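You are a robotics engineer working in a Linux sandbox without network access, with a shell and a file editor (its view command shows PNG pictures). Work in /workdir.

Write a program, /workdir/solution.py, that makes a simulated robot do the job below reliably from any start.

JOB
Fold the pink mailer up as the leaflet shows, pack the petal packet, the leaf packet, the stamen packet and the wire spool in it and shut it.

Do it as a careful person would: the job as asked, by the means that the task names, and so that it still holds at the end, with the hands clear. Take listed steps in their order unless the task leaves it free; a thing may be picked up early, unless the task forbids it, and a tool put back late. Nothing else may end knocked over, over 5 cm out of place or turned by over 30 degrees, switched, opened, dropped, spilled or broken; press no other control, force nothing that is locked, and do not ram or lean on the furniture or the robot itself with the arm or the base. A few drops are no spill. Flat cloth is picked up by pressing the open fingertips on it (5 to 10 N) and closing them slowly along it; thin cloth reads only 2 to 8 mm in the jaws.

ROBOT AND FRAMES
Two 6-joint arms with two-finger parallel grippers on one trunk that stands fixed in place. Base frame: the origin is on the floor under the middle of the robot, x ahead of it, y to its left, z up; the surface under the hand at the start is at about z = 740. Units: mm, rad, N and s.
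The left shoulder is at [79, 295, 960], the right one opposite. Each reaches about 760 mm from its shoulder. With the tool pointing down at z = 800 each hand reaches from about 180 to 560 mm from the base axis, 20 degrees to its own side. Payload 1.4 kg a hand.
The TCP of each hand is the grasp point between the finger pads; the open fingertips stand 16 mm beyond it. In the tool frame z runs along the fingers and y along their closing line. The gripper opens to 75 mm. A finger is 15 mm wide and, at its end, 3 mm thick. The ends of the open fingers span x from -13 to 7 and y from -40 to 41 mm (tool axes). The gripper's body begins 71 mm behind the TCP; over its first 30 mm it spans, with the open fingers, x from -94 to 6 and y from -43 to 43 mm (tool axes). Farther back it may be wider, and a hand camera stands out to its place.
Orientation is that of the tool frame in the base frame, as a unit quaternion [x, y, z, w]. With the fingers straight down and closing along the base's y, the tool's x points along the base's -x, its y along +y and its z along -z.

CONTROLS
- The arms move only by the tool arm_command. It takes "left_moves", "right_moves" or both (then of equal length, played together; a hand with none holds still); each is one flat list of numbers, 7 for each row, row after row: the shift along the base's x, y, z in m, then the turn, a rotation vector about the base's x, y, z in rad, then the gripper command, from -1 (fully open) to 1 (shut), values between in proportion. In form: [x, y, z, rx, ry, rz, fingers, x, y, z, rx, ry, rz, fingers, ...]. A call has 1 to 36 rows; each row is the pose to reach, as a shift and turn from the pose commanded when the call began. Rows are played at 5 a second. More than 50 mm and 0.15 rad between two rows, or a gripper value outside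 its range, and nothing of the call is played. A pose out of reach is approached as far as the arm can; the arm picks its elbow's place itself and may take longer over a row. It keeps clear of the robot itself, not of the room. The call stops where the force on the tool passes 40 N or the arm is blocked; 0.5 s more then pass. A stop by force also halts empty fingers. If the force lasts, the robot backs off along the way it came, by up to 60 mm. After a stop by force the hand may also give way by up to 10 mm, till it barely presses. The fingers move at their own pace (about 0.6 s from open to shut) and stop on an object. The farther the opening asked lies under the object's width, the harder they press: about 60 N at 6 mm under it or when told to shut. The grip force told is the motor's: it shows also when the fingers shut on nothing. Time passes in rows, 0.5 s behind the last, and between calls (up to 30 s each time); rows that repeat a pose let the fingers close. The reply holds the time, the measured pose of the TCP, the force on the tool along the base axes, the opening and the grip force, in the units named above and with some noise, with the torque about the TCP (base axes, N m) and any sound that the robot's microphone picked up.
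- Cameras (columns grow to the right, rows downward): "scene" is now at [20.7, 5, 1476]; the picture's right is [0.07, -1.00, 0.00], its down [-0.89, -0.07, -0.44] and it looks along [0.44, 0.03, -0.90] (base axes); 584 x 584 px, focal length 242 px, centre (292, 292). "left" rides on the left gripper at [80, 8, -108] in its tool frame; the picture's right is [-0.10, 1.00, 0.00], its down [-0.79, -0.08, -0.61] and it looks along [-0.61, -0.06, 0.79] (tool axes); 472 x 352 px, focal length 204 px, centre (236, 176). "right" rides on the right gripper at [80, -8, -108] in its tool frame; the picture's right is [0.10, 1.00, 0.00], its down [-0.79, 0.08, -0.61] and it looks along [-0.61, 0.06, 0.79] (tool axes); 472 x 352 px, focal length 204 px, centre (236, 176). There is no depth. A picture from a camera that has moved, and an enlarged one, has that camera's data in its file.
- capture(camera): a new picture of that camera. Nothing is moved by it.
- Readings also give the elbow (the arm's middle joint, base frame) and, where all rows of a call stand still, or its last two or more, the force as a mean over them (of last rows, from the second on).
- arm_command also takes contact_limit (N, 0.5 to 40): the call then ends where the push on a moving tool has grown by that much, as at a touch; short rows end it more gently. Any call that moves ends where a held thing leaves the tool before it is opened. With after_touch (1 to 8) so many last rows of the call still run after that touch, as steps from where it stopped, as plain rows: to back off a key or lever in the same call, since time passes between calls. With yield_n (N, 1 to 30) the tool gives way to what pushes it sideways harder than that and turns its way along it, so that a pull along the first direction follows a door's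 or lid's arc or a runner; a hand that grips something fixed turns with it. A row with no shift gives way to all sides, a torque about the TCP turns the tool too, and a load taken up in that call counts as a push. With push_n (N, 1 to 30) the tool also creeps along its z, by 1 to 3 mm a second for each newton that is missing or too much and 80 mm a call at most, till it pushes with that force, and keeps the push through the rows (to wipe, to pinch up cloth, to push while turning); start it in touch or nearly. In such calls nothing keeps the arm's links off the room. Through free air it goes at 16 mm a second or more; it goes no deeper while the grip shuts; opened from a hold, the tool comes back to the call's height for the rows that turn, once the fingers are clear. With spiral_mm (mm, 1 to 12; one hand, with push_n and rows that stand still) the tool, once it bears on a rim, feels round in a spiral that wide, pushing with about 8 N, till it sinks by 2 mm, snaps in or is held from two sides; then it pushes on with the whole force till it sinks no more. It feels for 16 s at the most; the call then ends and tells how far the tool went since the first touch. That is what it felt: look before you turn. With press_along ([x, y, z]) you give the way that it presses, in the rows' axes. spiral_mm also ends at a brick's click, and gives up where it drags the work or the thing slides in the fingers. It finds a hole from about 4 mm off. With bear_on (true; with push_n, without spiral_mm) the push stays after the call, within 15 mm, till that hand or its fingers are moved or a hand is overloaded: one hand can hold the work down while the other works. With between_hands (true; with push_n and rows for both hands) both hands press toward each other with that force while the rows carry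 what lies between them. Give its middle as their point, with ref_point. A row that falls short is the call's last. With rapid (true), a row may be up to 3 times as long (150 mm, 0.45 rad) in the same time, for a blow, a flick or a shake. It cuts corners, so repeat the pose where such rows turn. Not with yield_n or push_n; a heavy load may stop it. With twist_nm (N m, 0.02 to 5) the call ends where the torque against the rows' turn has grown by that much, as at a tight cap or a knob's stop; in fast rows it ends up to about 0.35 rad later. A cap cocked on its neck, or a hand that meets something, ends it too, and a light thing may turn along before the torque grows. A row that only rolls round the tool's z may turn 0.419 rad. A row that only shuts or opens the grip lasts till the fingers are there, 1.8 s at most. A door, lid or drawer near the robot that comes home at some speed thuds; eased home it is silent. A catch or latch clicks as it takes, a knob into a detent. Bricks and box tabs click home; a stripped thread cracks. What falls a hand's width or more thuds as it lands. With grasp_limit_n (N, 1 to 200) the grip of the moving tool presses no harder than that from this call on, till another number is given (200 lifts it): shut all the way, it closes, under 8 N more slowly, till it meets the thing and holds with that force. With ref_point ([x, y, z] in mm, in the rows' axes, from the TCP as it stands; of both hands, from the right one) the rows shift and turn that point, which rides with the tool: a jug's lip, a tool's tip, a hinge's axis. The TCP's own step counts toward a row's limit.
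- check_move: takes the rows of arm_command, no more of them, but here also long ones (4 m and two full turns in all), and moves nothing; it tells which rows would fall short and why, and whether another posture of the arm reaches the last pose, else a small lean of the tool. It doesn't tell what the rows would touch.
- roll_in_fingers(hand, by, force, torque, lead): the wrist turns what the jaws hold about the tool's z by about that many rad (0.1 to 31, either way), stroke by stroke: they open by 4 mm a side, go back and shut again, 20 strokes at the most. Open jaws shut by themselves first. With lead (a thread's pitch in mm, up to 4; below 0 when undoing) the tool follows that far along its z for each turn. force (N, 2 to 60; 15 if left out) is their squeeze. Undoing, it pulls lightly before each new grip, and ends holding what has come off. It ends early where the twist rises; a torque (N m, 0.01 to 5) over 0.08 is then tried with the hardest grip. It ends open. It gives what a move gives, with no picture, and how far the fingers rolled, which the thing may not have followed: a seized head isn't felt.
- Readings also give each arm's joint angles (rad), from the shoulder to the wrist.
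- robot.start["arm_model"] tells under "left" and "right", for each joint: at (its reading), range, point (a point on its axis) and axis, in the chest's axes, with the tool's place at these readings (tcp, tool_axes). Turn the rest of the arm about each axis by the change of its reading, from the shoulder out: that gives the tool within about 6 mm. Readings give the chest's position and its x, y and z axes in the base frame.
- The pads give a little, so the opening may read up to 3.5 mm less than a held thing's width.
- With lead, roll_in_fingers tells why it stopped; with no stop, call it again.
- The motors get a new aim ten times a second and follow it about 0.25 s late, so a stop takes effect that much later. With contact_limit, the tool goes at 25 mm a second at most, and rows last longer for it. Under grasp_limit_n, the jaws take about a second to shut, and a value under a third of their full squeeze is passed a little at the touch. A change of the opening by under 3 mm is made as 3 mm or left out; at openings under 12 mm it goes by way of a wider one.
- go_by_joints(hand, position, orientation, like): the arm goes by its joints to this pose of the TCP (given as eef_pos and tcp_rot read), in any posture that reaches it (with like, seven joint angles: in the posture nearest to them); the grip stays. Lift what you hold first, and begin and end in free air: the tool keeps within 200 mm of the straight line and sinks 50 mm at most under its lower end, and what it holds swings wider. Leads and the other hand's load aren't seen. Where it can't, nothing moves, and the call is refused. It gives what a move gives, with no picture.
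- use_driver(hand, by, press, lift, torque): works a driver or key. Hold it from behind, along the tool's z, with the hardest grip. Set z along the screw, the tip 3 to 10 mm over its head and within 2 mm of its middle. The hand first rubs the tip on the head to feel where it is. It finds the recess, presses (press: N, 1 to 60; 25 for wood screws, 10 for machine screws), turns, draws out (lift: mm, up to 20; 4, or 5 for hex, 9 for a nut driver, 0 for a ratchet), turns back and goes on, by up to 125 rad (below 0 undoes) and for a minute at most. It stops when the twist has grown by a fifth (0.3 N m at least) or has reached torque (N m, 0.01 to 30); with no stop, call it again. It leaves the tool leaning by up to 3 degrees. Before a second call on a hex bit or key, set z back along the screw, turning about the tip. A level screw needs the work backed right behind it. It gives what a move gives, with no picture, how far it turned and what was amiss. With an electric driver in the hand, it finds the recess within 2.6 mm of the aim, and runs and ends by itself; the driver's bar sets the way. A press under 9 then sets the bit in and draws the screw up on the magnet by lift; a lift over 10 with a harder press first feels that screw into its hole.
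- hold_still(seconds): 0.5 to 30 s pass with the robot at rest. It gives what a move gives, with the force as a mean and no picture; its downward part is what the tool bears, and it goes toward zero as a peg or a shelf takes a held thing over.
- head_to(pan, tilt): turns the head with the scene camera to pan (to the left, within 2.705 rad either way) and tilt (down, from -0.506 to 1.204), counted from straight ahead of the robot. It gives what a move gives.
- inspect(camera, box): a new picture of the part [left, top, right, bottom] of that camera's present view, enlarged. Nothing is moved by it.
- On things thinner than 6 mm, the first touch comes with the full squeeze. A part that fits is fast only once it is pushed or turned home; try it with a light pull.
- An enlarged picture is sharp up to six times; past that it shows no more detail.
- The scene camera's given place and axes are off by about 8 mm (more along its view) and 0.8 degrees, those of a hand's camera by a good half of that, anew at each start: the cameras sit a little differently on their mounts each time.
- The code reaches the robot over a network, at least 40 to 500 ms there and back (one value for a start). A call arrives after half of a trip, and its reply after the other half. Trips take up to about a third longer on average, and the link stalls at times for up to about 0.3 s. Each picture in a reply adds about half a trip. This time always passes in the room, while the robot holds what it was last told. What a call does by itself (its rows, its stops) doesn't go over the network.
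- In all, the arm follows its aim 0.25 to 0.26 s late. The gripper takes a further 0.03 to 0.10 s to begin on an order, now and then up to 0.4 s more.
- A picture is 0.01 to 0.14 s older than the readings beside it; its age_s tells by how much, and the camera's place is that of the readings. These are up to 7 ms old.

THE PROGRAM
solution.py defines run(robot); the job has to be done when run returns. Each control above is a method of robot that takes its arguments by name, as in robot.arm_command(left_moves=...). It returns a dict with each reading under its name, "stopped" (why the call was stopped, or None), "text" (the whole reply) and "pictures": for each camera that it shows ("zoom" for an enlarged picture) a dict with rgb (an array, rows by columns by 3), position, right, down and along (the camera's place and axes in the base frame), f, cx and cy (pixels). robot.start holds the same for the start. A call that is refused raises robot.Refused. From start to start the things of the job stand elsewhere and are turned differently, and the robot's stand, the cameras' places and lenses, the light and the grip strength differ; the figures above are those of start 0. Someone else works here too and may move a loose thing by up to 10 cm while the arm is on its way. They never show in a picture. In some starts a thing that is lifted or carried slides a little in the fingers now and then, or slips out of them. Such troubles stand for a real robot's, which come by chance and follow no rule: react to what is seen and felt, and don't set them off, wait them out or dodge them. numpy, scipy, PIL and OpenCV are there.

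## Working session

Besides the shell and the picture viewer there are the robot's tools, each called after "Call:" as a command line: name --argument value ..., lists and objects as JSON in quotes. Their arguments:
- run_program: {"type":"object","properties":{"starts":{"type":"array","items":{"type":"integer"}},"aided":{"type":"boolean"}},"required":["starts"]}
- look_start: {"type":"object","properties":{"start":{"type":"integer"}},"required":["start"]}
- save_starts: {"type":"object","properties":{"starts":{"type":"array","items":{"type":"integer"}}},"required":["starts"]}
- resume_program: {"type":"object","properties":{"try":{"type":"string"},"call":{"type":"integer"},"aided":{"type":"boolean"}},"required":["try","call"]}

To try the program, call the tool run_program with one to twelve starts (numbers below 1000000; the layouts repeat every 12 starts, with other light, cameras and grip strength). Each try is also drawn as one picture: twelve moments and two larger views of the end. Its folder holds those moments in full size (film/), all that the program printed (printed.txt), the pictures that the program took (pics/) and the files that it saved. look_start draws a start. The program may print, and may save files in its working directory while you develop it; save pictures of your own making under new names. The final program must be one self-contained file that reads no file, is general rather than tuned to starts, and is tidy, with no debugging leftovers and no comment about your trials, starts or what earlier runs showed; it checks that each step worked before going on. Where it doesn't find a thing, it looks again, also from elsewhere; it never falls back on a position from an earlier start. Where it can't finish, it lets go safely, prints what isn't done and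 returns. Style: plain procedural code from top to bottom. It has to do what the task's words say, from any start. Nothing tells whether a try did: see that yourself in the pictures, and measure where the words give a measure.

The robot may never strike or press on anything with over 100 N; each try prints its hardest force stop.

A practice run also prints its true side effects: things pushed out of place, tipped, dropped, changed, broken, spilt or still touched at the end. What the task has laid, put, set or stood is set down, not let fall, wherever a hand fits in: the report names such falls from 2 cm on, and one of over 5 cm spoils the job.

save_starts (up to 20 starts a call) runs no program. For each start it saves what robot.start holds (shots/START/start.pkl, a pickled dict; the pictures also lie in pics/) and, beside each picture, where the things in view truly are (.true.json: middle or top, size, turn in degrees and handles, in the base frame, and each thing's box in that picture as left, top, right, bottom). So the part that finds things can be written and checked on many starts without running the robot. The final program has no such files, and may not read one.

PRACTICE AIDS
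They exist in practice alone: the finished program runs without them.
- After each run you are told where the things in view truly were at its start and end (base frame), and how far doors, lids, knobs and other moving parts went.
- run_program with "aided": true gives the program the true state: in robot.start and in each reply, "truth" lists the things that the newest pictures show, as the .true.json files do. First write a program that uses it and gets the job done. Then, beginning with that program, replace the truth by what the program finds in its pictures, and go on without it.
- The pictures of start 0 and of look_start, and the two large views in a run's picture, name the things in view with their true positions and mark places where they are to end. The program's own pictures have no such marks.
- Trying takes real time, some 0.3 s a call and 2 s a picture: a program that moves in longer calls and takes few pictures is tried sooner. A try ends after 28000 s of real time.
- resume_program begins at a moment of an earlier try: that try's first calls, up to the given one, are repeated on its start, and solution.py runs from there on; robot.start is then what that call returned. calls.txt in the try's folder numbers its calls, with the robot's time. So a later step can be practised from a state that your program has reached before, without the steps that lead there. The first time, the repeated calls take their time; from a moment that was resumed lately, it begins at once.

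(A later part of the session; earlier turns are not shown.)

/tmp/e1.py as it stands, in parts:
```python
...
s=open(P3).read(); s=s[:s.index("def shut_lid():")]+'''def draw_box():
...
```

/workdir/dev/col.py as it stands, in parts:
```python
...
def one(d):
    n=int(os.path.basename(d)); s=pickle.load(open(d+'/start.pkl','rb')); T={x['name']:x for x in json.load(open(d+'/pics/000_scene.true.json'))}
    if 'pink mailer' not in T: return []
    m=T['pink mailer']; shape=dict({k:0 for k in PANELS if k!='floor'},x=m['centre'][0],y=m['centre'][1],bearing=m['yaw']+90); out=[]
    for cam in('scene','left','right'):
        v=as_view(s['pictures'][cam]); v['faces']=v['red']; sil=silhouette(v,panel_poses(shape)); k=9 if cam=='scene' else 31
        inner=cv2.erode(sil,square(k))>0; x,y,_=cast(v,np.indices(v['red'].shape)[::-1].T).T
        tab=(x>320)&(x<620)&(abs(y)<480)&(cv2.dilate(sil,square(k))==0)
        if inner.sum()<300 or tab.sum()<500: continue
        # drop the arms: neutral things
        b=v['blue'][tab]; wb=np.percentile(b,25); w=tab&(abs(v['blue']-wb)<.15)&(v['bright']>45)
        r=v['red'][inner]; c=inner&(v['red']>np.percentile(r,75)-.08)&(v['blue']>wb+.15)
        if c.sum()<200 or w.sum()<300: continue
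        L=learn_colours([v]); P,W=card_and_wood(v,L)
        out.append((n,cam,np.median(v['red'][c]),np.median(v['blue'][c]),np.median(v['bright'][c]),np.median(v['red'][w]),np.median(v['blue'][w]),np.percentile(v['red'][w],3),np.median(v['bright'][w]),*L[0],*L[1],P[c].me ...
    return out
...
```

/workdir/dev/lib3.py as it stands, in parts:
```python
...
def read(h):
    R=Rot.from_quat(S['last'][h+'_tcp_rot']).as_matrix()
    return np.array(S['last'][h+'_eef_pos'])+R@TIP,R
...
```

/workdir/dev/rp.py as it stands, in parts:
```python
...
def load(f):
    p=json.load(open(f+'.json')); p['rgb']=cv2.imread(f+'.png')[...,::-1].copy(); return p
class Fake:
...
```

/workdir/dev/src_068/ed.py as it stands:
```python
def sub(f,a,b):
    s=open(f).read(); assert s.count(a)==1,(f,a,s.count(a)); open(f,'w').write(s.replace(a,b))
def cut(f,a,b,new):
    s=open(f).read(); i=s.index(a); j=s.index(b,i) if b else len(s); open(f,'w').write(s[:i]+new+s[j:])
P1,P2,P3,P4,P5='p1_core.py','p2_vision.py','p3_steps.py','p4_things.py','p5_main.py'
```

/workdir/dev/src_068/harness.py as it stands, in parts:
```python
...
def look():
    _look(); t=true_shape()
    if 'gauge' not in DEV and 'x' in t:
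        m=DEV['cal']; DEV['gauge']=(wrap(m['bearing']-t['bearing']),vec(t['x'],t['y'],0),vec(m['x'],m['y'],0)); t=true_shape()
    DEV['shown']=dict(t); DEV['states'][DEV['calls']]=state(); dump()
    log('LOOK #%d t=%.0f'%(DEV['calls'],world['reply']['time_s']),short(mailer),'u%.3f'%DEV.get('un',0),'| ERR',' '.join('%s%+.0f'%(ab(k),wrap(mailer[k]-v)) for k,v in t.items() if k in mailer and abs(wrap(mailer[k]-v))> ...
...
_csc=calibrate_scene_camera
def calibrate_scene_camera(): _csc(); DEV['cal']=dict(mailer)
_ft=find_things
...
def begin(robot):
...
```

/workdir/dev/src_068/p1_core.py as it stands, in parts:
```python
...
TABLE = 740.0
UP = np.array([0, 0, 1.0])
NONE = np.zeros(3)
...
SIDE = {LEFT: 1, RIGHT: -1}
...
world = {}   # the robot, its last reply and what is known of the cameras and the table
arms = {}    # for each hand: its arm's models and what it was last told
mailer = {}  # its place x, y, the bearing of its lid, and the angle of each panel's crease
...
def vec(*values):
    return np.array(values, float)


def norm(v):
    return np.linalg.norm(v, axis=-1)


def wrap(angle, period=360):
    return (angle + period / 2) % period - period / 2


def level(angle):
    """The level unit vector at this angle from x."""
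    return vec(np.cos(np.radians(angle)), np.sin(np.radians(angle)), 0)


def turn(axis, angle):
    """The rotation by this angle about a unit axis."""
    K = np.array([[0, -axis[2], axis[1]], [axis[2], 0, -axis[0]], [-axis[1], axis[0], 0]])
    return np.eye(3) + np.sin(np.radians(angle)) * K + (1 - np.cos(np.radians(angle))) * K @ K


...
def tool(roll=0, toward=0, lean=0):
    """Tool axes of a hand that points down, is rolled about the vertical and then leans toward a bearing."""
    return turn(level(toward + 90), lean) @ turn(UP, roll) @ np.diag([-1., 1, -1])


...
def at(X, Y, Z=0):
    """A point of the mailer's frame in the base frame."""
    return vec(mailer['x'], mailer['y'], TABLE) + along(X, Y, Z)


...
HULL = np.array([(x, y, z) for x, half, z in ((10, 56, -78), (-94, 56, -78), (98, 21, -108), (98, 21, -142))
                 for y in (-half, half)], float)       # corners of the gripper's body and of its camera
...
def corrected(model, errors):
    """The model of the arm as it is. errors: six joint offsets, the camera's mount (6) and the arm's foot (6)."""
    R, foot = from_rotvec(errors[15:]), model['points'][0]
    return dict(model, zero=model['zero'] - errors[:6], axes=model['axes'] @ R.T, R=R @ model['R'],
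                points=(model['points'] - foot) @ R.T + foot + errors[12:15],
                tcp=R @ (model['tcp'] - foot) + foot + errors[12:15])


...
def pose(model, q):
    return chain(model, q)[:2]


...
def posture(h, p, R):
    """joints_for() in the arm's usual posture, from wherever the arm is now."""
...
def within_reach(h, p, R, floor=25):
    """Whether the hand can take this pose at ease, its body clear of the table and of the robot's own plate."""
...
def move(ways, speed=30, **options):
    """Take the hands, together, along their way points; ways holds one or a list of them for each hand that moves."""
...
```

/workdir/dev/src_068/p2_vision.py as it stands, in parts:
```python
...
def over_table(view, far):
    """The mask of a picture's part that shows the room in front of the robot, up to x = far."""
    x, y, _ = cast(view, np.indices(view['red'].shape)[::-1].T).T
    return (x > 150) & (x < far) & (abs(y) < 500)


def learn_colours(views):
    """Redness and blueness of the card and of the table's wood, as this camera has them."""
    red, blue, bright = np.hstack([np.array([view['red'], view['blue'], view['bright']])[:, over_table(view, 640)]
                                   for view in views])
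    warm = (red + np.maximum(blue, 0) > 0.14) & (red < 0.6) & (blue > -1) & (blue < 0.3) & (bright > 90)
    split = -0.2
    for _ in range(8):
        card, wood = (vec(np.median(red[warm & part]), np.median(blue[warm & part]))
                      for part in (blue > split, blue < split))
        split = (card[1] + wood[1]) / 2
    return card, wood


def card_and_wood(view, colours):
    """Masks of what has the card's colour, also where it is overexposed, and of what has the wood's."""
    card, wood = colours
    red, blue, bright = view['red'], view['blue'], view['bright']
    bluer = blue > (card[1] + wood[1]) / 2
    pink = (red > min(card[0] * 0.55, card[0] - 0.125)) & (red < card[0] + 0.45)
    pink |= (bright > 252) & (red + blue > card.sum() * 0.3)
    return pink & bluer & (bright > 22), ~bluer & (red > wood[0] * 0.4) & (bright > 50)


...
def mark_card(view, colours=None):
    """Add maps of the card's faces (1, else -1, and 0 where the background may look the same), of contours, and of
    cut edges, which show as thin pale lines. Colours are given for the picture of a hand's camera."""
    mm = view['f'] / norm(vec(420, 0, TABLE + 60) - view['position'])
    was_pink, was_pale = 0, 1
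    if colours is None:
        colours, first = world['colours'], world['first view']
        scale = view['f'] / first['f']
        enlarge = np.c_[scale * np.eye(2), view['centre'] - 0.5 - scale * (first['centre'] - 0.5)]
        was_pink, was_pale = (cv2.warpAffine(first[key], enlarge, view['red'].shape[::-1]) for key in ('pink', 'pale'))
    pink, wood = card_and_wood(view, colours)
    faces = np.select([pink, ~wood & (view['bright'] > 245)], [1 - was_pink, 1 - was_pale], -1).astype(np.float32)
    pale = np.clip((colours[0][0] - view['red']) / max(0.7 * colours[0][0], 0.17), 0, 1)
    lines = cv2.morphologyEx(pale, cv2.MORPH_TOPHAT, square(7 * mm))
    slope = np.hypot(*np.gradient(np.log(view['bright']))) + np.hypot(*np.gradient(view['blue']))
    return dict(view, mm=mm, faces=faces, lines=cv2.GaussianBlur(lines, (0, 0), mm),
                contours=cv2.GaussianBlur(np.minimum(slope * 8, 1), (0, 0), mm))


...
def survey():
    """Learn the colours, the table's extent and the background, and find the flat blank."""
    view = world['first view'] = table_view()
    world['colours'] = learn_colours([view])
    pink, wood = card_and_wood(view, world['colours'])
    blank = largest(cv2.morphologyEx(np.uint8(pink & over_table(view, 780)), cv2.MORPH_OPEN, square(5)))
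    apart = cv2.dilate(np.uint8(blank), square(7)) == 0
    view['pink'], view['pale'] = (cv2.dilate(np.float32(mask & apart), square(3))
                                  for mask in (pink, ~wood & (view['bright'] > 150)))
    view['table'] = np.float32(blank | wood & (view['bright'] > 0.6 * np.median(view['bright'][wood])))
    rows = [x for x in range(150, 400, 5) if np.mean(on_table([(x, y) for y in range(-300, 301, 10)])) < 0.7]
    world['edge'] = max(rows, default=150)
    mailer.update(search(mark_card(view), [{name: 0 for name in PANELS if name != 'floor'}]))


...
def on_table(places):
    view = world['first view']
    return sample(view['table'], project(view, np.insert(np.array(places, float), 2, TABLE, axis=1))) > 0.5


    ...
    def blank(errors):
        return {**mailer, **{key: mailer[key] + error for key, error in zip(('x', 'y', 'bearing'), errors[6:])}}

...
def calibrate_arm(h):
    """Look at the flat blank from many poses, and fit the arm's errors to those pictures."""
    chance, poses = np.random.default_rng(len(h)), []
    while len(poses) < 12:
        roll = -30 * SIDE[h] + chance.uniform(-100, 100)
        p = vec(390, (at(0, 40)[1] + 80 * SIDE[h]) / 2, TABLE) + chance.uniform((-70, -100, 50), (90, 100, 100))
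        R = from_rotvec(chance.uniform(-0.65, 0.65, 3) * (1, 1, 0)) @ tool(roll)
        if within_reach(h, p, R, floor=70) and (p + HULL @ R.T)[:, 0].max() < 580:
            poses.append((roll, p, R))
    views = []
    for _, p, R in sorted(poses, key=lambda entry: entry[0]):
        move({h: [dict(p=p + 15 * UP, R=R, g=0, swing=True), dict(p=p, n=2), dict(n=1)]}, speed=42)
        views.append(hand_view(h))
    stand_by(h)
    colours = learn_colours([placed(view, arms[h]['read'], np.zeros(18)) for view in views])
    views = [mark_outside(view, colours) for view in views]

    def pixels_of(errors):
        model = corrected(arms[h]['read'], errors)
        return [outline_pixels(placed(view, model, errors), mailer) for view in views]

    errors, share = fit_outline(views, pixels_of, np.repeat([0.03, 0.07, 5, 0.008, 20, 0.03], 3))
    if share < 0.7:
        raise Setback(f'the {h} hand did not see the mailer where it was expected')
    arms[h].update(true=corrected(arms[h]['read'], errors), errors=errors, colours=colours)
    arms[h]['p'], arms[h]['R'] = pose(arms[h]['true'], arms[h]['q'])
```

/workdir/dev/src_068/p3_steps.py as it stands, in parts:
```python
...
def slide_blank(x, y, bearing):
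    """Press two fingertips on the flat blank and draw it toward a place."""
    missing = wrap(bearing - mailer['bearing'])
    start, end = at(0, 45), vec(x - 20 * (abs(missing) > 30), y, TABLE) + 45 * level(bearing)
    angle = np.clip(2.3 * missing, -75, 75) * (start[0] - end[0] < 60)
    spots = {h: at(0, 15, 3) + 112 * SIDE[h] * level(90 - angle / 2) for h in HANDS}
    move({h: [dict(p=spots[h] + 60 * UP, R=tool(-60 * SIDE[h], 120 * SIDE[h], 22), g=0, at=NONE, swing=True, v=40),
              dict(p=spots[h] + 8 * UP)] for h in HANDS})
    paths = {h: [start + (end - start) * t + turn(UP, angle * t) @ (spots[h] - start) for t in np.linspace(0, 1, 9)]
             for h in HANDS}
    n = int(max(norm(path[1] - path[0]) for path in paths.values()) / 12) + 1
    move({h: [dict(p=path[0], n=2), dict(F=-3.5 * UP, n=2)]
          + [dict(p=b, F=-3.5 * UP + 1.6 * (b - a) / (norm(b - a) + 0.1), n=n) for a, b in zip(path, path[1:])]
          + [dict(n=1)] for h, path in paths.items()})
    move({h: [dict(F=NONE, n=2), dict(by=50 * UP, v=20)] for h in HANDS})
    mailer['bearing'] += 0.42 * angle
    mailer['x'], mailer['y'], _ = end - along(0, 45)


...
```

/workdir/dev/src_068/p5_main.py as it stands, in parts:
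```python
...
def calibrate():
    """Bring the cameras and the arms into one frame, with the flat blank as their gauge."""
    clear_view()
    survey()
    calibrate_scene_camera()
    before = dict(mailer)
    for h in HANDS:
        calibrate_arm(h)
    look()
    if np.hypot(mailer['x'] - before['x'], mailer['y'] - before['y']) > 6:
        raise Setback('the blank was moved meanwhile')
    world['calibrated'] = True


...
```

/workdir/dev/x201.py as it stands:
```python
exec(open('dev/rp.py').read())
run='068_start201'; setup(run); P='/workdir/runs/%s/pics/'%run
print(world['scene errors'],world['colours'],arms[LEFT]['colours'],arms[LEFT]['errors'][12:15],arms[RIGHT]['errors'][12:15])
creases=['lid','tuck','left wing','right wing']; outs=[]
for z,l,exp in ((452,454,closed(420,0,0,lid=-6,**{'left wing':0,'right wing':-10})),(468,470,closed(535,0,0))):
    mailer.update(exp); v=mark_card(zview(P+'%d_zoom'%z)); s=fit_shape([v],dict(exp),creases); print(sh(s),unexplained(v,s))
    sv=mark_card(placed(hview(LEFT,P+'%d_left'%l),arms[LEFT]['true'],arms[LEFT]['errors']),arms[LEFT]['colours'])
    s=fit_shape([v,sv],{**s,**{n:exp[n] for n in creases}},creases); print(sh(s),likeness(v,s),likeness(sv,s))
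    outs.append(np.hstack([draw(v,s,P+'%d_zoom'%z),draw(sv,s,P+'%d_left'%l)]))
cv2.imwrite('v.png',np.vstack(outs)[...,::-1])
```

```bash
cd /workdir; sed -i "s/for x in json.load(open(d+'\/pics\/000_scene.true.json'))}/for x in json.load(open(d+'\/pics\/000_scene.true.json'))['things']}/; s/Pool(4)/Pool(2)/" dev/col.py; time python3 dev/col.py 2>&1 | grep -v Warn
```

```text
scene 137 card r b br | wood r b r3 br | learnt card, wood | shares
  0   0.14  -0.08 141.80   0.05  -0.50   0.00 108.14   0.14  -0.08   0.15  -0.50   0.99   0.43
  5   0.22  -0.05 160.03   0.15  -0.45   0.09 118.43   0.22  -0.05   0.17  -0.46   1.00   0.98
  50   0.30   0.03 208.35   0.22  -0.38   0.18 155.02   0.30   0.03   0.23  -0.39   1.00   0.99
  95   0.38   0.11 256.71   0.28  -0.30   0.23 197.75   0.38   0.10   0.29  -0.32   1.00   1.00
  100   0.46   0.13 262.18   0.35  -0.25   0.31 216.44   0.45   0.12   0.35  -0.29   1.00   1.00
left 137 card r b br | wood r b r3 br | learnt card, wood | shares
  0   0.08  -0.13 156.09   0.08  -0.53   0.03 104.48   0.14  -0.13   0.16  -0.52   1.00   0.74
  5   0.21  -0.05 173.81   0.16  -0.46   0.12 125.77   0.22  -0.05   0.17  -0.46   1.00   0.99
  50   0.30   0.03 219.20   0.21  -0.37   0.17 163.46   0.30   0.03   0.22  -0.38   1.00   0.99
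  95   0.37   0.09 260.78   0.28  -0.30   0.23 208.57   0.37   0.09   0.28  -0.31   1.00   1.00
  100   0.41   0.13 262.62   0.31  -0.27   0.28 228.53   0.41   0.13   0.31  -0.29   1.00   1.00
right 136 card r b br | wood r b r3 br | learnt card, wood | shares
  0   0.11  -0.09 149.24   0.10  -0.51   0.00 105.96   0.11  -0.09   0.15  -0.51   0.98   0.75
  5   0.22  -0.05 170.90   0.17  -0.47   0.12 121.90   0.22  -0.05   0.18  -0.47   1.00   0.99
  50   0.29   0.03 214.95   0.24  -0.40   0.18 149.07   0.29   0.03   0.24  -0.40   1.00   0.99
  95   0.37   0.09 260.77   0.29  -0.33   0.23 178.73   0.37   0.09   0.29  -0.34   1.00   1.00
  100   0.41   0.20 262.06   0.31  -0.30   0.27 198.88   0.41   0.20   0.32  -0.32   1.00   1.00
203 scene   0.14   0.09 163.28   0.05  -0.31   0.00 113.03   0.14   0.09   0.15  -0.42   1.00   0.43
158 left   0.16   0.13 219.64   0.08  -0.29   0.03 162.60   0.16   0.13   0.16  -0.33   1.00   0.74
153 right   0.11   0.20 227.65   0.10  -0.30   0.00 113.51   0.11   0.20   0.15  -0.34   1.00   0.75
200 scene   0.18   0.13 198.44   0.07  -0.25   0.05 166.67   0.18   0.12   0.15  -0.31   1.00   0.78
153 scene   0.19   0.13 213.76   0.12  -0.30   0.06 137.53   0.19   0.12   0.18  -0.36   1.00   0.92
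201 left   0.08   0.07 262.62   0.17  -0.27   0.07 228.53   0.14   0.08   0.18  -0.30   1.00   0.97
25 scene   0.19   0.12 220.08   0.14  -0.27   0.07 152.78   0.16   0.11   0.17  -0.32   1.00   0.98
121 scene   0.25   0.08 206.47   0.13  -0.29   0.08 167.48   0.25   0.08   0.19  -0.36   1.00   0.98
117 scene   0.26   0.02 224.47   0.23  -0.43   0.15 152.26   0.27   0.01   0.23  -0.42   1.00   0.98
5004 scene   0.25   0.06 227.97   0.20  -0.37   0.13 140.73   0.25   0.06   0.21  -0.37   1.00   0.98
106 scene   0.22   0.09 183.17   0.13  -0.32   0.09 139.91   0.22   0.09   0.16  -0.34   1.00   0.98
158 scene   0.25   0.09 178.97   0.15  -0.32   0.09 136.07   0.25   0.09   0.18  -0.34   1.00   0.98
118 left   0.28   0.07 178.68   0.18  -0.33   0.14 141.98   0.28   0.07   0.19  -0.34   1.00   0.98
5018 scene   0.35  -0.01 192.37   0.21  -0.37   0.16 177.09   0.35  -0.02   0.24  -0.39   1.00   0.98
700003 right   0.34   0.02 207.00   0.25  -0.40   0.21 160.78   0.33   0.02   0.25  -0.39   0.98   1.00
5017 scene   0.27   0.05 223.89   0.18  -0.33   0.13 190.89   0.27   0.05   0.19  -0.35   1.00   0.98
205 right   0.26   0.05 215.57   0.21  -0.41   0.13 131.23   0.26   0.04   0.21  -0.41   1.00   0.98
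0 scene   0.23   0.07 247.16   0.16  -0.34   0.11 160.44   0.23   0.07   0.17  -0.35   1.00   0.98
7 right   0.38  -0.08 213.41   0.29  -0.50   0.25 170.86   0.37  -0.09   0.30  -0.51   0.99   1.00
5008 right   0.24   0.10 222.84   0.17  -0.32   0.12 165.62   0.24   0.10   0.18  -0.33   1.00   0.99
700008 left   0.24   0.06 234.24   0.17  -0.38   0.12 163.46   0.24   0.05   0.19  -0.38   1.00   0.99
700009 scene   0.33   0.02 200.48   0.26  -0.40   0.20 143.82   0.33   0.02   0.26  -0.40   1.00   0.99
25 right   0.22   0.07 261.95   0.24  -0.36   0.16 168.45   0.19   0.07   0.23  -0.35   1.00   0.99
201 scene   0.23   0.05 260.26   0.21  -0.32   0.15 197.12   0.21   0.04   0.22  -0.34   1.00   0.99
real	0m9.849s
user	0m16.513s
sys	0m1.220s
```

```bash
cd /workdir; cat > dev/gauge.py <<'EOF'
exec(open('dev/rp.py').read())
import base64,zlib
out=[]
for d in sorted(glob.glob('runs/06[267]_start*')):
    try: st=pickle.load(open(d+'/rec.pkl','rb'))['states']; s=pickle.loads(zlib.decompress(base64.b85decode(st[max(st)])))
    except Exception as e: continue
    a,t,m=s['gauge']; P=vec(420,0,0); true=turn(UP,-a)@(P-m)+t-P; D=[]
    for h in HANDS:
        A=s['arms'][h]; arms[h]=dict(A,true=corrected(A['read'],A['errors'])); dd=[]
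        for roll in(-90,0,90):
            q=posture(h,vec(420,0,780),tool(roll))[0]; dd.append(pose(A['read'],q)[0]-pose(arms[h]['true'],q)[0])
        D.append(np.mean(dd,0))
    out.append([*true[:2],*(np.mean(D,0)-true)[:2]]); print(d[5:],'true',true[:2],'%.1f'%a,'L',D[0],'R',D[1],'edge',s['world']['edge'])
out=np.array(out); print(out.mean(0),out.std(0),abs(out).max(0))
EOF
python3 dev/gauge.py
```

```text
062_start24 true [8.4 4.2] 0.4 L [ 4.7  7.5 -6.9] R [ 5.  -0.5 -7. ] edge 210
062_start26 true [ 5.4 -9.9] 0.5 L [ -1.9 -18.2  -3.9] R [ -2.  -15.5  -5.3] edge 205
062_start27 true [-3.2 -6.8] 0.3 L [ -8.  -12.9  -1.7] R [-8.4 -4.5 -6. ] edge 210
062_start28 true [-6.5  5.5] -0.8 L [-15.2   0.9  -3.8] R [-11.7   0.2  -5.2] edge 255
062_start29 true [5.7 2.9] -0.4 L [ 3.4 20.8 -5.2] R [-1.6 12.  -3.8] edge 200
062_start30 true [-4.5 -4.3] -0.1 L [-10.8  -0.3  -3.8] R [-10.3 -13.7  -4.5] edge 295
062_start31 true [20.   3.4] -0.2 L [12.2 -0.6 -7. ] R [12.4 14.8 -5.6] edge 280
062_start32 true [-1.   4.4] -0.4 L [-4.8  5.7 -7.1] R [-0.8 -4.1 -8.3] edge 195
062_start33 true [4.  7.6] 0.7 L [ 0.1 17.9 -6.9] R [-2.4  3.  -6.7] edge 220
062_start34 true [-0.2  4.9] 0.8 L [-4.6  4.2 -5.2] R [-3.3 -1.8 -9.1] edge 205
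062_start35 true [10.3 -5.7] 0.9 L [ 6.1 -8.  -6.9] R [ 4.2 -2.9 -6.4] edge 210
066_start36 true [-6.7  3.6] 0.7 L [-10.7   6.7  -6.3] R [-11.   -1.1  -7.3] edge 205
066_start37 true [13.5 17.7] -0.4 L [ 5.8 12.  -6. ] R [10.6  9.1 -7.5] edge 205
066_start38 true [2.6 5.2] -0.1 L [-5.5 -3.  -2.9] R [-4.9 -1.  -5.6] edge 220
066_start39 true [ 3.4 -0.2] -0.0 L [-1.2 -5.9 -1.4] R [-1.3  2.6 -7. ] edge 215
066_start40 true [10.  -3.9] 0.1 L [ 1.  -8.4 -3.2] R [ 5.3 -8.5 -5.2] edge 250
066_start41 true [19.6 -4. ] 0.2 L [17.3 14.1 -6. ] R [12.7  4.8 -3.7] edge 205
066_start42 true [1.  3.1] -1.1 L [-6.   7.5 -4.3] R [-4.8 -6.1 -5.9] edge 280
066_start43 true [ 1.  -5.2] -0.0 L [-7.5 -9.4 -6.1] R [-7.9  5.4 -5. ] edge 280
066_start44 true [11.  -3.1] -0.2 L [ 7.  -2.1 -6.3] R [  9.9 -11.9  -7.9] edge 190
066_start45 true [ 0.8 15.3] -0.4 L [-3.7 25.4 -6.8] R [-5.6 10.4 -6.1] edge 200
066_start46 true [-1.2  5.8] -0.1 L [-5.7  5.1 -4.8] R [-5.3 -1.6 -8.2] edge 200
066_start47 true [5.2 0.7] 0.4 L [ 1.2 -2.  -6.7] R [-0.7  3.3 -7. ] edge 220
067_start48 true [ 2.4 -3. ] 1.0 L [-1.7  0.2 -5.5] R [-1.6 -7.8 -6.6] edge 200
067_start49 true [13.6 18.4] -1.0 L [ 5.5 12.9 -6. ] R [10.2 10.3 -9.3] edge 195
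067_start50 true [-1.8 -8.6] 0.3 L [ -9.5 -17.6  -3.7] R [ -9.2 -14.1  -6.2] edge 220
067_start51 true [-6.8 -4.2] 0.5 L [-11.6 -10.8  -1.5] R [-11.8  -2.2  -5.5] edge 205
067_start52 true [  5.8 -10.5] 0.1 L [ -3.3 -15.3  -3.8] R [  0.9 -15.1  -6.2] edge 245
067_start53 true [ -7.4 -12.6] 0.3 L [-9.1  6.2 -5.5] R [-14.6  -3.9  -2.2] edge 210
067_start54 true [15.6  6.2] -0.3 L [ 9.2  9.8 -5.2] R [10.7 -3.2 -6.1] edge 310
067_start55 true [ 7.3 -4.2] 0.9 L [-1.3 -8.8 -6.1] R [-1.6  6.8 -4.5] edge 305
067_start56 true [12.2 15. ] -0.8 L [ 7.8 16.  -6.6] R [12.5  6.1 -9.6] edge 190
067_start57 true [5.9 2.2] 0.3 L [ 1.6 12.3 -7.5] R [-1.  -2.6 -6.2] edge 200
067_start58 true [-6.6 15.6] -1.0 L [-10.8  15.   -5.9] R [-10.2   8.4  -8.7] edge 215
067_start59 true [18.8 -1.4] 0.3 L [15.  -3.  -7.3] R [12.9  2.  -6.9] edge 210
[ 4.5  1.5 -5.4 -0.8] [7.8 8.  1.7 5.4] [20.  18.4  8.7 13.7]
```

```bash
cd /workdir; grep -B3 "robot's body" runs/06[0-9]_start*/log.txt | cut -c1-250; cat dev/dry5.py; grep -h -B2 "STEP raise_front" runs/06[267]_start*/log.txt | grep LOOK | awk '{print $4,$5,$6}' | sort | tr '\n' ';'
```

```text
runs/066_start38/log.txt-  #321 fold_ears:7 l(-65,-76,95) e(1,0,-0) g56.4 f3 | LS=-46 K=88 LO=48 x=274 y=-106 b=-16 tilt=87
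runs/066_start38/log.txt-LOOK #323 t=784 F=55 K=-38 lid=8 Lfe=24 Lbe=-2 LW=18 RO=72 RS=-20 RI=105 Rfe=88 Rbe=88 RW=98 x=333 y=-135 b=-27 u0.038 | ERR LW+16 Lbe-90 lid+8 LS+46 K-125 LO-48 RW+102 Lfe-64 RO+20 RS-71 RI+42 F-25 x+59 y-29 b-11 
runs/066_start38/log.txt-STEP fold_ears left Lbe,Lfe
runs/066_start38/log.txt:  NOTE 324 ["right hand out of reach, approached as far as the arm can: row 10 (row 10: the arm would meet the robot's body; short by 18.0 mm and 0.105 rad)"]
runs/066_start38/log.txt-  #324 take_panel:2 r(127,-36,115) e(89,32,93) g60.1 f3 | 
runs/066_start38/log.txt-SETBACK a move fell short
runs/066_start38/log.txt-  #327 let_go:9 r(127,-36,115) e(1,-0,-0) g74.9 f1 | 
runs/066_start38/log.txt:  NOTE 328 ["right hand out of reach, approached as far as the arm can: row 1 (row 1: the arm would meet the robot's body; short by 10.0 mm and 0.017 rad)"]
# dry5.py RUN START: whole dry run with that run's calibration; lists reach misses
import sys,base64,zlib,pickle
RUN,S=sys.argv[1],int(sys.argv[2]); sys.argv=['x',str(S%12)]
exec(open('/workdir/dev/dry2.py').read().replace("if __name__=='__main__': run(rb)",""))
d=pickle.load(open('/workdir/runs/%s_start%d/rec.pkl'%(RUN,S),'rb'))['states']; D=pickle.loads(zlib.decompress(base64.b85decode(d[sorted(d)[0]])))
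_c=calibrate
def calibrate():
    for h in HANDS: a=arms[h]; a.update(D['arms'][h]); a['true']=corrected(a['read'],a['errors']); take_stock(h)
    _c()
run(rb)
F=-2 x=403 y=41;F=2 x=422 y=27;x=378 y=35 b=-58;x=378 y=45 b=-59;x=379 y=34 b=-57;x=380 y=47 b=-60;x=383 y=32 b=-59;x=383 y=47 b=-64;x=385 y=26 b=-60;x=386 y=42 b=-60;x=387 y=27 b=-56;x=387 y=30 b=-60;x=388 y=34 b=-59;x=389 y=34 b=-64;x=390 y=32 b=-60;x=390 y=35 b=-62;x=391 y=29 b=-65;x=394 y=25 b=-59;x=395 y=38 b=-62;x=396 y=24 b=-59;x=397 y=38 b=-60;x=397 y=42 b=-60;x=398 y=26 b=-57;x=398 y=35 b=-65;x=400 y=34 b=-59;x=400 y=35 b=-59;x=400 y=36 b=-60;x=401 y=42 b=-60;x=402 y=30 b=-56;x=402 y=41 b=-60;x=402 y=42 b=-61;x=404 y=43 b=-63;x=405 y=44 b=-61;x=406 y=44 b=-61;x=408 y=44 b=-62;x=418 y=36 b=-58;x=422 y=28 b=-59;x=423 y=31 b=-62;x=443 y=29 b=-59;x=445 y=23 b=-60;
```

```bash
cd /workdir; cat dev/dry2.py; cat src/ed.py; for s in 48 49 50 51 58 59; do grep -E "^LOOK|STEP (slide|raise_front)|slide_blank:" runs/067_start$s/log.txt | grep -B1 -A3 "STEP slide" | cut -c1-150 | grep -v "^--" | awk '/^LOOK/{printf "\n  %s %s %s", $4,$5,$6} /slide_blank:1[0-9]/{printf " | %s %s %s %s", $3,$4,$7,$8}'; echo; done
```

```text
# dry2.py START [steps to check...]: dry run without pictures; reports clearances of free-air rows
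import sys,pickle,json
import numpy as np
for f in('p1_core','p2_vision','p3_steps','p4_things','p5_main'): exec(compile(open('/workdir/src/%s.py'%f).read(),f,'exec'))
exec(open('/workdir/dev/geo2.py').read())
S0=int(sys.argv[1]); CHECK=sys.argv[2:]; EDGE=[210,210,210,215,260,220,310,295,195,200,210,210][S0]
t=json.load(open('/workdir/shots/%d/pics/000_scene.true.json'%S0)); TR={x['name']:x for x in (t if isinstance(t,list) else t.get('things',t))}
TH={n:vec(*TR[n]['centre'][:2],TR[n]['yaw']) for n in SIZES}
class Fake:
    Refused=KeyboardInterrupt
    def __init__(s): s.start=pickle.load(open('/workdir/shots/0/start.pkl','rb')); s.r={k:v for k,v in s.start.items() if k!='pictures'}; s.r['text']=''; s.t=0; s.n=0
    def arm_command(s,**kw): s.n+=1; return s.r
    def hold_still(s,seconds): s.t+=seconds; return s.r
    def go_by_joints(s,**k): return s.r
rb=Fake(); worst={}; cur={}
def names():
    f=sys._getframe(2); out=[]
    while f: out.append((f.f_code.co_name,f.f_lineno-f.f_code.co_firstlineno)); f=f.f_back
    return [n for n in out if n[0] not in('move','play')]
_lay=lay_rows
def lay_rows(h,pts,speed):
    keep=dict(arms[h]); out=[]
    for w in pts:
        rs=_lay(h,[w,dict(n=1)] if w is not pts[-1] else [w],speed); rs=rs if w is pts[-1] else rs[:-1]
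        for r in rs:
            r['free']=bool(w.get('swing')); p,R=pose(arms[h]['true'],r['q']); e=norm(p-r['p']),np.degrees(norm(to_rotvec(R@r['R'].T)))
            if e[0]>2 or e[1]>4 and not(r['free'] and r is not rs[-1]): k=h[0]+' UNREACH %s:%d'%names()[0]; worst[k]=max(worst.get(k,(0,)),(round(sum(e)),round(e[0]),pts.index(w) if 0 else [x is w for x in pts].index(True)))
        arms[h].update(rs[-1]); out+=rs
    arms[h].update(keep); return out
_play=play
def play(steps,options):
    nm=names()[0]; tag='%s:%d'%nm; rb.t+=len(steps)*.2+.8
    if cur.get('step') in CHECK or 'all' in CHECK:
      for i,st in enumerate(steps):
        cl={}
        for h in HANDS:
            r=st.get(h,arms[h]); p,R=pose(arms[h]['true'],r['q']); P=hand_cloud(h,*r['told'],r['g'])[1][::3]; cl[h]=np.vstack([P,arm_cloud(arms[h]['read'],r['motors'],16)])
            if h not in st: continue
            d=norm(np.maximum(abs(P)-(160,450,850),0)).min(); note={'plate':d} if d<25 else {}
            if r.get('free') or nm[0] in('set_down','take_thing',*CHECK[1:]) or nm==('take_panel',2) : note.update(clear(h,p,R,r['g'],mailer,lim=12 if r.get('free') else 3,q=r['q']))
            for k,v in note.items(): k='%s %s %s'%(tag,h[0],k); worst[k]=min(worst.get(k,99),round(v))
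        d=cKDTree(cl[LEFT]).query(cl[RIGHT],distance_upper_bound=60)[0].min()
        if d<35:
            j=cKDTree(cl[LEFT]).query(cl[RIGHT])[0].argmin(); worst[tag+' hands']=min(worst.get(tag+' hands',(99,)),(round(d),*[int(x) for x in local(cl[RIGHT][j])]))
    world['clicks'][world['listening']]+=2*(nm[0]=='press_side'); rb.r['right_finger_force']=9
    for h,r in steps[-1].items():
        a=arms[h]; pu,w=torques(a['read'],r['q'],r['F'],r['at']); q=r['q']-FLEX*(w-pu)+BACKLASH*r['way']; p,R=pose(a['read'],q); g=r['g']
        if g==0: g={'get_under_front':66,'take_thing':cur.get('w',0),'set_down':cur.get('w',0)}.get(nm[0],2)
        rb.r.update({h+'_joint angles':list(np.insert(q,2,0)),h+'_eef_pos':p-R@TIP,h+'_tcp_rot':Rotation.from_matrix(R).as_quat(),h+'_opening':g})
    _play(steps,options)
def calibrate():
    m=TR['pink mailer']; mailer.update({n:0 for n in PANELS if n!='floor'},x=m['centre'][0],y=m['centre'][1],bearing=wrap(m['yaw']+90)); world.update(calibrated=True,edge=EDGE,packed=[]); stand_by()
    for h in HANDS: arms[h]['colours']=0
def find_mailer(c): pass
def in_box(v,n): return n not in TH
def find_things(): world['things']=dict(TH)
def on_table(p): return np.array([EDGE<x and -650<y<520 for x,y in p])
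hand_view=lambda h:0; placed=lambda *a:0
def find_thing(v,n,c,near=None): return TH[n].copy()
_cg=choose_grip
def choose_grip(*a):
    r=_cg(*a)
    if r: cur.update(w=r[1],grip=(r[1],r[0],r[2]))
    return r
def perform(step):
    n=cur['step']=step[0].__name__; t0=time.time(); step[0](*step[1:]); note=''
    if n=='fold_ears': mailer['back']=86
    if n=='fold_side': mailer[step[1]+' outer']=90
    if n=='pack': del TH[step[1]]
    if n=='park':
        a=arms[nearer_hand(TH[step[1]])]; TH[step[1]]=vec(*a['p'][:2],np.degrees(np.arctan2(-a['R'][0,1],a['R'][1,1]))-cur['grip'][1]); note=(np.round(cur['grip']),TH[step[1]].round())
    stand_by(); print(n,*[a for a in step[1:] if isinstance(a,str)],'t=%.0f n=%d'%(rb.t,rb.n),*note,worst or ''); worst.clear()
import time
_next=next_step
def next_step():
    step=_next()
    if step[0] is None: return step
    def f(*a): perform(step)
    f.__name__=step[0].__name__
    return (f,*step[1:])
def side_view(): return 0
def fit_shape(v,s,c): return s
if __name__=='__main__': run(rb)
def sub(f,a,b):
    s=open(f).read(); assert s.count(a)==1,(f,a,s.count(a)); open(f,'w').write(s.replace(a,b))
def cut(f,a,b,new):
    s=open(f).read(); i=s.index(a); j=s.index(b,i) if b else len(s); open(f,'w').write(s[:i]+new+s[j:])
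P1,P2,P3,P4,P5='p1_core.py','p2_vision.py','p3_steps.py','p4_things.py','p5_main.py'

  x=361 y=83 b=2 | l(-31,97,3) e(2,4,-0) r(142,-49,3) e(2,1,-0) | l(-34,92,50) e(-1,-0,-3) r(142,-48,52) e(2,2,-1)
  x=360 y=58 b=-29 | l(-108,63,3) e(-1,5,0) r(118,37,3) e(2,2,0) | l(-108,57,49) e(-1,-1,-4) r(117,36,53) e(0,2,-0)

  x=378 y=-1 b=-84 | l(33,-126,0) e(2,-6,-3) r(-50,86,6) e(1,-2,3) | l(28,-121,55) e(-3,-1,2) r(-49,88,49) e(2,-1,-4)

  x=498 y=-83 b=-174 | l(203,55,3) e(-3,2,0) r(-21,72,7) e(-5,-6,4) | l(206,55,49) e(-0,1,-4) r(-20,78,50) e(-4,-0,-3)
  x=457 y=-16 b=-172 | l(157,112,3) e(6,3,-0) r(-45,-3,5) e(-2,-1,2) | l(153,107,53) e(2,-2,-0) r(-45,-2,49) e(-2,0,-4)
  x=453 y=48 b=-135 | l(152,51,2) e(2,-3,-1) r(-70,81,6) e(2,-3,3) | l(150,52,54) e(-0,-1,1) r(-69,85,49) e(2,1,-4)
  x=440 y=64 b=-106 | l(149,-3,2) e(1,-2,-1) r(-31,130,6) e(1,-3,3) | l(147,-3,53) e(-1,-2,0) r(-32,132,49) e(-0,-1,-4)
  x=432 y=61 b=-80 | l(73,-76,3) e(-5,-2,-0) r(27,140,6) e(2,-3,3) | l(76,-77,53) e(-2,-3,0) r(26,143,52) e(1,-1,-1)
  x=421 y=49 b=-64 | l(-3,-96,3) e(2,-1,0) r(68,111,7) e(-6,-4,4) | l(-5,-96,53) e(-0,-1,-0) r(74,112,52) e(1,-3,-1)

  x=398 y=41 b=-155 | l(111,41,1) e(6,3,-2) r(-112,-5,4) e(2,3,1) | l(104,35,54) e(-0,-3,1) r(-112,-6,49) e(2,3,-4)
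  x=425 y=63 b=-121 | l(136,21,1) e(8,-0,-2) r(-74,104,4) e(6,1,1) | l(127,20,55) e(-2,-1,2) r(-77,104,51) e(3,1,-2)
  x=442 y=64 b=-98 | l(154,-21,1) e(4,-4,-2) r(-6,138,5) e(4,-2,2) | l(147,-19,53) e(-2,-1,0) r(-7,139,52) e(4,-0,-1)
  x=430 y=58 b=-73 | l(44,-92,2) e(-0,-3,-1) r(58,134,4) e(6,-2,1) | l(42,-91,52) e(-2,-2,-1) r(54,133,52) e(2,-2,-1)
  x=415 y=45 b=-63 | l(-17,-96,2) e(1,-2,-1) r(66,109,5) e(-3,-3,2) | l(-20,-96,53) e(-1,-1,-0) r(72,111,51) e(2,-1,-2)

  x=346 y=80 b=-7 | l(-53,109,4) e(-0,4,1) r(139,-4,6) e(-1,5,3) | l(-55,104,51) e(-2,-1,-2) r(141,-7,53) e(1,2,0)
  x=338 y=65 b=-29 | l(-113,84,3) e(-2,2,0) r(109,59,6) e(-2,4,3) | l(-112,82,51) e(-2,0,-2) r(113,59,53) e(1,3,0)
  x=333 y=59 b=-46 | l(-129,17,3) e(1,2,0) r(59,128,6) e(-4,-0,3) | l(-129,16,53) e(1,1,-0) r(64,127,51) e(1,-1,-2)
  x=362 y=51 b=-57 | l(-87,-50,2) e(1,-0,-1) r(49,125,6) e(0,-3,3) | l(-87,-48,53) e(0,1,-0) r(49,126,52) e(0,-2,-1)

  x=357 y=-19 b=-78 | l(-16,-146,1) e(7,-5,-2) r(-54,80,4) e(1,-1,1) | l(-24,-140,53) e(-1,1,-0) r(-54,80,51) e(-0,-1,-2)
  x=378 y=15 b=-62 | l(-69,-100,3) e(2,2,0) r(29,101,4) e(1,1,1) | l(-69,-100,52) e(1,2,-1) r(28,102,51) e(0,2,-2)
```

```bash
cd /workdir/src; python3 - <<'EOF'
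from ed import *
cut(P2,'''    red, blue, bright = np.hstack(''','''def card_and_wood''','''    red, blue, bright = np.hstack([np.array([view['red'], view['blue'], view['bright']])[:, over_table(view, 640)]
                                   for view in views])
    colours, lit = np.column_stack([red, blue]), (bright > 90) & (red < 0.7) & (abs(blue) < 1)
    wood = np.median(colours[lit & (blue < -0.15)], axis=0)
    return np.median(colours[lit & (blue > wood[1] + 0.22) & (red > wood[0] - 0.04)], axis=0), wood


''')
sub(P2,"(red > wood[0] * 0.4) & (bright > 50)","(red > wood[0] - 0.16) & (bright > 50)")
sub(P2,'''    rows = [x for x in range(150, 400, 5) if np.mean(on_table([(x, y) for y in range(-300, 301, 10)])) < 0.7]
    world['edge'] = max(rows, default=150)
''','')
sub(P2,'''    """Learn the colours, the table's extent and the background, and find the flat blank."""
''','''    """Learn the colours, the table's extent and the background, and find the flat blank."""
    world['scene errors'] = np.zeros(6)
''')
sub(P2,'''def calibrate_scene_camera():''','''def table_edge():
    """The x of the table's near edge."""
    rows = np.arange(150, 400, 5)
    shares = [on_table([(x, y) for y in range(-300, 301, 10)]).mean() for x in rows]
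    return rows[np.argmin(np.cumsum(np.array(shares) - 0.6))]


def calibrate_scene_camera():''')
sub(P2,'''    arms[h].update(true=corrected(arms[h]['read'], errors), errors=errors, colours=colours)
    arms[h]['p'], arms[h]['R'] = pose(arms[h]['true'], arms[h]['q'])
''','''    arms[h].update(true=corrected(arms[h]['read'], errors), errors=errors, colours=colours)
    arms[h]['p'], arms[h]['R'] = pose(arms[h]['true'], arms[h]['q'])


def settle_frame():
    """Shift the common frame, so far the scene camera's, along the table to where the arms' readings have it."""
    shift = NONE
    for h in HANDS:
        p, R = vec(420, 0, TABLE + 40), tool()
        shift = shift + (pose(arms[h]['read'], posture(h, p, R)[0])[0] - p) * (0.5, 0.5, 0)
    for arm in arms.values():
        arm['errors'][12:15] += shift
        arm.update(true=corrected(arm['read'], arm['errors']), p=arm['p'] + shift)
    world['scene errors'][:3] += shift
    world['first view']['position'] += shift
    mailer['x'], mailer['y'], _ = at(0, 0) + shift
''')
sub(P5,'''    before = dict(mailer)
    for h in HANDS:
        calibrate_arm(h)
    look()
''','''    for h in HANDS:
        calibrate_arm(h)
    settle_frame()
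    world['edge'], before = table_edge(), dict(mailer)
    look()
''')
sub(P2,'''    cut edges, which show as thin pale lines. Colours are given for the picture of a hand's camera."""
    mm = view['f'] / norm(vec(420, 0, TABLE + 60) - view['position'])
    was_pink, was_pale = 0, 1
    if colours is None:
''','''    cut edges, which show as thin pale lines. Colours are given for the picture of a hand's camera, in which the
    leaflet behind the box may look pink."""
    mm = view['f'] / norm(vec(420, 0, TABLE + 60) - view['position'])
    if colours:
        was_pink, was_pale = 1.0 * ~over_table(view, mailer['x'] + 110), 1
    else:
''')
sub(P3,'''    angle = np.clip(2.3 * missing, -75, 75) * (start[0] - end[0] < 60)
    spots = {h: at(0, 15, 3) + 112 * SIDE[h] * level(90 - angle / 2) for h in HANDS}
    move({h: [dict(p=spots[h] + 60 * UP, R=tool(-60 * SIDE[h], 120 * SIDE[h], 22), g=0, at=NONE, swing=True, v=40),
              dict(p=spots[h] + 8 * UP)] for h in HANDS})
    paths = {h: [start + (end - start) * t + turn(UP, angle * t) @ (spots[h] - start) for t in np.linspace(0, 1, 9)]
             for h in HANDS}
''','''    R = {h: tool(-60 * SIDE[h], 120 * SIDE[h], 22) for h in HANDS}
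    for angle in np.clip(2.3 * missing, -75, 75) * (start[0] - end[0] < 60) * vec(1, 0.7, 0.4, 0):
        spots = {h: at(0, 15, 3) + 112 * SIDE[h] * level(90 - angle / 2) for h in HANDS}
        paths = {h: [start + (end - start) * t + turn(UP, angle * t) @ (spots[h] - start) for t in np.linspace(0, 1, 9)]
                 for h in HANDS}
        if all(within_reach(h, p, R[h]) for h in HANDS for p in (spots[h], paths[h][-1])):
            break
    move({h: [dict(p=spots[h] + 60 * UP, R=R[h], g=0, at=NONE, swing=True, v=40), dict(p=spots[h] + 8 * UP)]
          for h in HANDS})
''')
EOF
cd ..; cat > dev/x_slide.py <<'EOF'
exec(open('dev/rp.py').read())
r=Fake(); r.start=pickle.load(open('shots/0/start.pkl','rb')); begin(r)
def plate(h,p,R):
    q,off,ask=posture(h,p,R); p,R=pose(arms[h]['read'],q)
    return '%3.0f%s'%(norm(np.maximum(abs(p + HULL @ R.T) - (160, 450, 850), 0)).min(),'' if within_reach(h,p,R) else '!(%.1f,%.2f)'%(off+ask,abs(q[:, None] - arms[h]['true']['limits']).min()))
for x,y,b in((302,78,-21),(333,94,-6),(361,83,2),(360,58,-29),(378,-1,-84),(498,-83,-174),(457,-16,-172),(453,48,-135),(440,64,-106),(398,41,-155),(338,65,-29),(333,59,-46),(331,-20,-83),(452,-83,3),(370,28,27),(387,37,-155),(467,-49,-19),(464,-69,-36)):
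    mailer.update(x=x,y=y,bearing=b); X,Y,B=390,40,-60
    missing=wrap(B-b); start,end=at(0,45),vec(X-20*(abs(missing)>30),Y,TABLE)+45*level(B); R={h:tool(-60*SIDE[h],120*SIDE[h],22) for h in HANDS}; out=[]
    for angle in np.clip(2.3*missing,-75,75)*(start[0]-end[0]<60)*vec(1,.7):
        spots={h:at(0,15,3)+112*SIDE[h]*level(90-angle/2) for h in HANDS}
        out.append('a=%3.0f '%angle+' '.join(plate(h,p,R[h]) for h in HANDS for p in(spots[h],end+turn(UP,angle)@(spots[h]-start))))
    print(x,y,b,' | '.join(out))
EOF
python3 dev/x_slide.py; python3 dev/x201.py;  python3 dev/col.py 2>&1 | grep -v Warn | head -30
```

```text
302 78 -21 a=-75   0!(0.0,0.27) 214 134  77 | a=-52  16!(0.0,0.32) 183 115  84
333 94 -6 a=-75  30 206 166  69 | a=-52  48 176 147  77
361 83 2 a=-75  58 202 194  65 | a=-52  76 173 175  74
360 58 -29 a=-71  58 213 188  82 | a=-50  76 184 170  89
378 -1 -84 a= 55 181  84  77 188 | a= 39 166 104  92 178
498 -83 -174 a=  0 233 172 233 172 | a=  0 233 172 233 172
457 -16 -172 a= 75 260  78 124 214 | a= 52 241 108 142 207
453 48 -135 a= 75 260  59 124 195 | a= 52 242  89 143 188
440 64 -106 a= 75 254  48 117 185 | a= 52 235  75 136 174
398 41 -155 a= 75 202  69  66 205 | a= 52 184  99  85 198
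338 65 -29 a=-71  36 213 166  82 | a=-50  54 184 148  89
333 59 -46 a=-32  62 187 124 125 | a=-23  71 173 115 129
331 -20 -83 a= 53 132  86  33 186 | a= 37 118 106  47 177
452 -83 3 a= -0 217 112 217 112 | a= -0 217 112 217 112
370 28 27 a=-75  65 190 201  54 | a=-52  84 165 183  66
387 37 -155 a= 75 191  69  55 205 | a= 52 173  99  74 198
467 -49 -19 a= -0 231 114 231 114 | a= -0 231 114 231 114
464 -69 -36 a= -0 226 138 226 138 | a= -0 226 138 226 138
[ -5.3  -0.  -22.7  -0.   -0.   -0. ] (array([0.2, 0. ], dtype=float32), array([ 0.2, -0.3], dtype=float32)) (array([0.2, 0.1], dtype=float32), array([ 0.2, -0.3], dtype=float32)) [-25.9 -11.8 -12.2] [-17.4  -6.9  -8.5]
x=423 y=1 bearing=-1 lid=-2 tuck=62 left wing=2 right wing=-11 0.000189635772892216
x=424 y=-0 bearing=-0 lid=-1 tuck=62 left wing=-0 right wing=-10 35680.63334660451 17070.894604409717
x=535 y=2 bearing=2 lid=-44 tuck=-44 left wing=89 right wing=88 6.381376590558485e-05
x=534 y=0 bearing=2 lid=45 tuck=57 left wing=87 right wing=90 18032.721612864403 14131.690060439898
scene 137 card r b br | wood r b r3 br | learnt card, wood | shares
  0   0.14  -0.08 141.80   0.05  -0.50   0.00 108.14   0.14  -0.08   0.06  -0.49   0.99   0.98
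  5   0.22  -0.05 160.03   0.15  -0.45   0.09 118.43   0.22  -0.05   0.15  -0.46   1.00   0.99
  50   0.30   0.03 208.35   0.22  -0.38   0.18 155.02   0.30   0.03   0.23  -0.38   1.00   0.99
  95   0.38   0.11 256.71   0.28  -0.30   0.23 197.75   0.38   0.10   0.29  -0.30   1.00   1.00
  100   0.46   0.13 262.18   0.35  -0.25   0.31 216.44   0.45   0.12   0.35  -0.26   1.00   1.00
left 137 card r b br | wood r b r3 br | learnt card, wood | shares
  0   0.08  -0.13 156.09   0.08  -0.53   0.03 104.48   0.16  -0.13   0.08  -0.52   0.77   0.99
  5   0.21  -0.05 173.81   0.16  -0.46   0.12 125.77   0.22  -0.05   0.17  -0.46   1.00   0.99
  50   0.30   0.03 219.20   0.21  -0.37   0.17 163.46   0.30   0.03   0.22  -0.38   1.00   0.99
  95   0.37   0.09 260.78   0.28  -0.30   0.23 208.57   0.37   0.09   0.28  -0.31   1.00   1.00
  100   0.41   0.13 262.62   0.31  -0.27   0.28 228.53   0.41   0.13   0.31  -0.29   1.00   1.00
right 136 card r b br | wood r b r3 br | learnt card, wood | shares
  0   0.11  -0.09 149.24   0.10  -0.51   0.00 105.96   0.11  -0.09   0.09  -0.51   0.98   0.99
  5   0.22  -0.05 170.90   0.17  -0.47   0.12 121.90   0.22  -0.05   0.17  -0.46   1.00   0.99
  50   0.29   0.03 214.95   0.24  -0.40   0.18 149.07   0.30   0.03   0.24  -0.40   1.00   0.99
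  95   0.37   0.09 260.77   0.29  -0.33   0.23 178.73   0.37   0.09   0.29  -0.34   1.00   1.00
  100   0.41   0.20 262.06   0.31  -0.30   0.27 198.88   0.41   0.20   0.32  -0.27   1.00   1.00
201 left   0.08   0.07 262.62   0.17  -0.27   0.07 228.53   0.20   0.08   0.18  -0.29   0.77   0.99
25 right   0.22   0.07 261.95   0.24  -0.36   0.16 168.45   0.29   0.06   0.23  -0.35   0.98   0.99
7 right   0.38  -0.08 213.41   0.29  -0.50   0.25 170.86   0.38  -0.08   0.27  -0.47   0.98   1.00
700003 right   0.34   0.02 207.00   0.25  -0.40   0.21 160.78   0.33   0.02   0.25  -0.38   0.98   1.00
117 scene   0.26   0.02 224.47   0.23  -0.43   0.15 152.26   0.27   0.01   0.23  -0.42   1.00   0.98
700019 left   0.11   0.03 262.16   0.22  -0.38   0.18 221.65   0.25   0.02   0.22  -0.38   0.98   1.00
5004 scene   0.25   0.06 227.97   0.20  -0.37   0.13 140.73   0.25   0.06   0.20  -0.37   1.00   0.99
5018 scene   0.35  -0.01 192.37   0.21  -0.37   0.16 177.09   0.35  -0.02   0.24  -0.39   1.00   0.99
118 left   0.28   0.07 178.68   0.18  -0.33   0.14 141.98   0.28   0.07   0.19  -0.34   1.00   0.99
700009 scene   0.33   0.02 200.48   0.26  -0.40   0.20 143.82   0.33   0.02   0.26  -0.40   1.00   0.99
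205 right   0.26   0.05 215.57   0.21  -0.41   0.13 131.23   0.26   0.04   0.21  -0.41   1.00   0.99
107 scene   0.41  -0.03 161.09   0.28  -0.41   0.23 116.59   0.41  -0.03   0.30  -0.42   1.00   0.99
```

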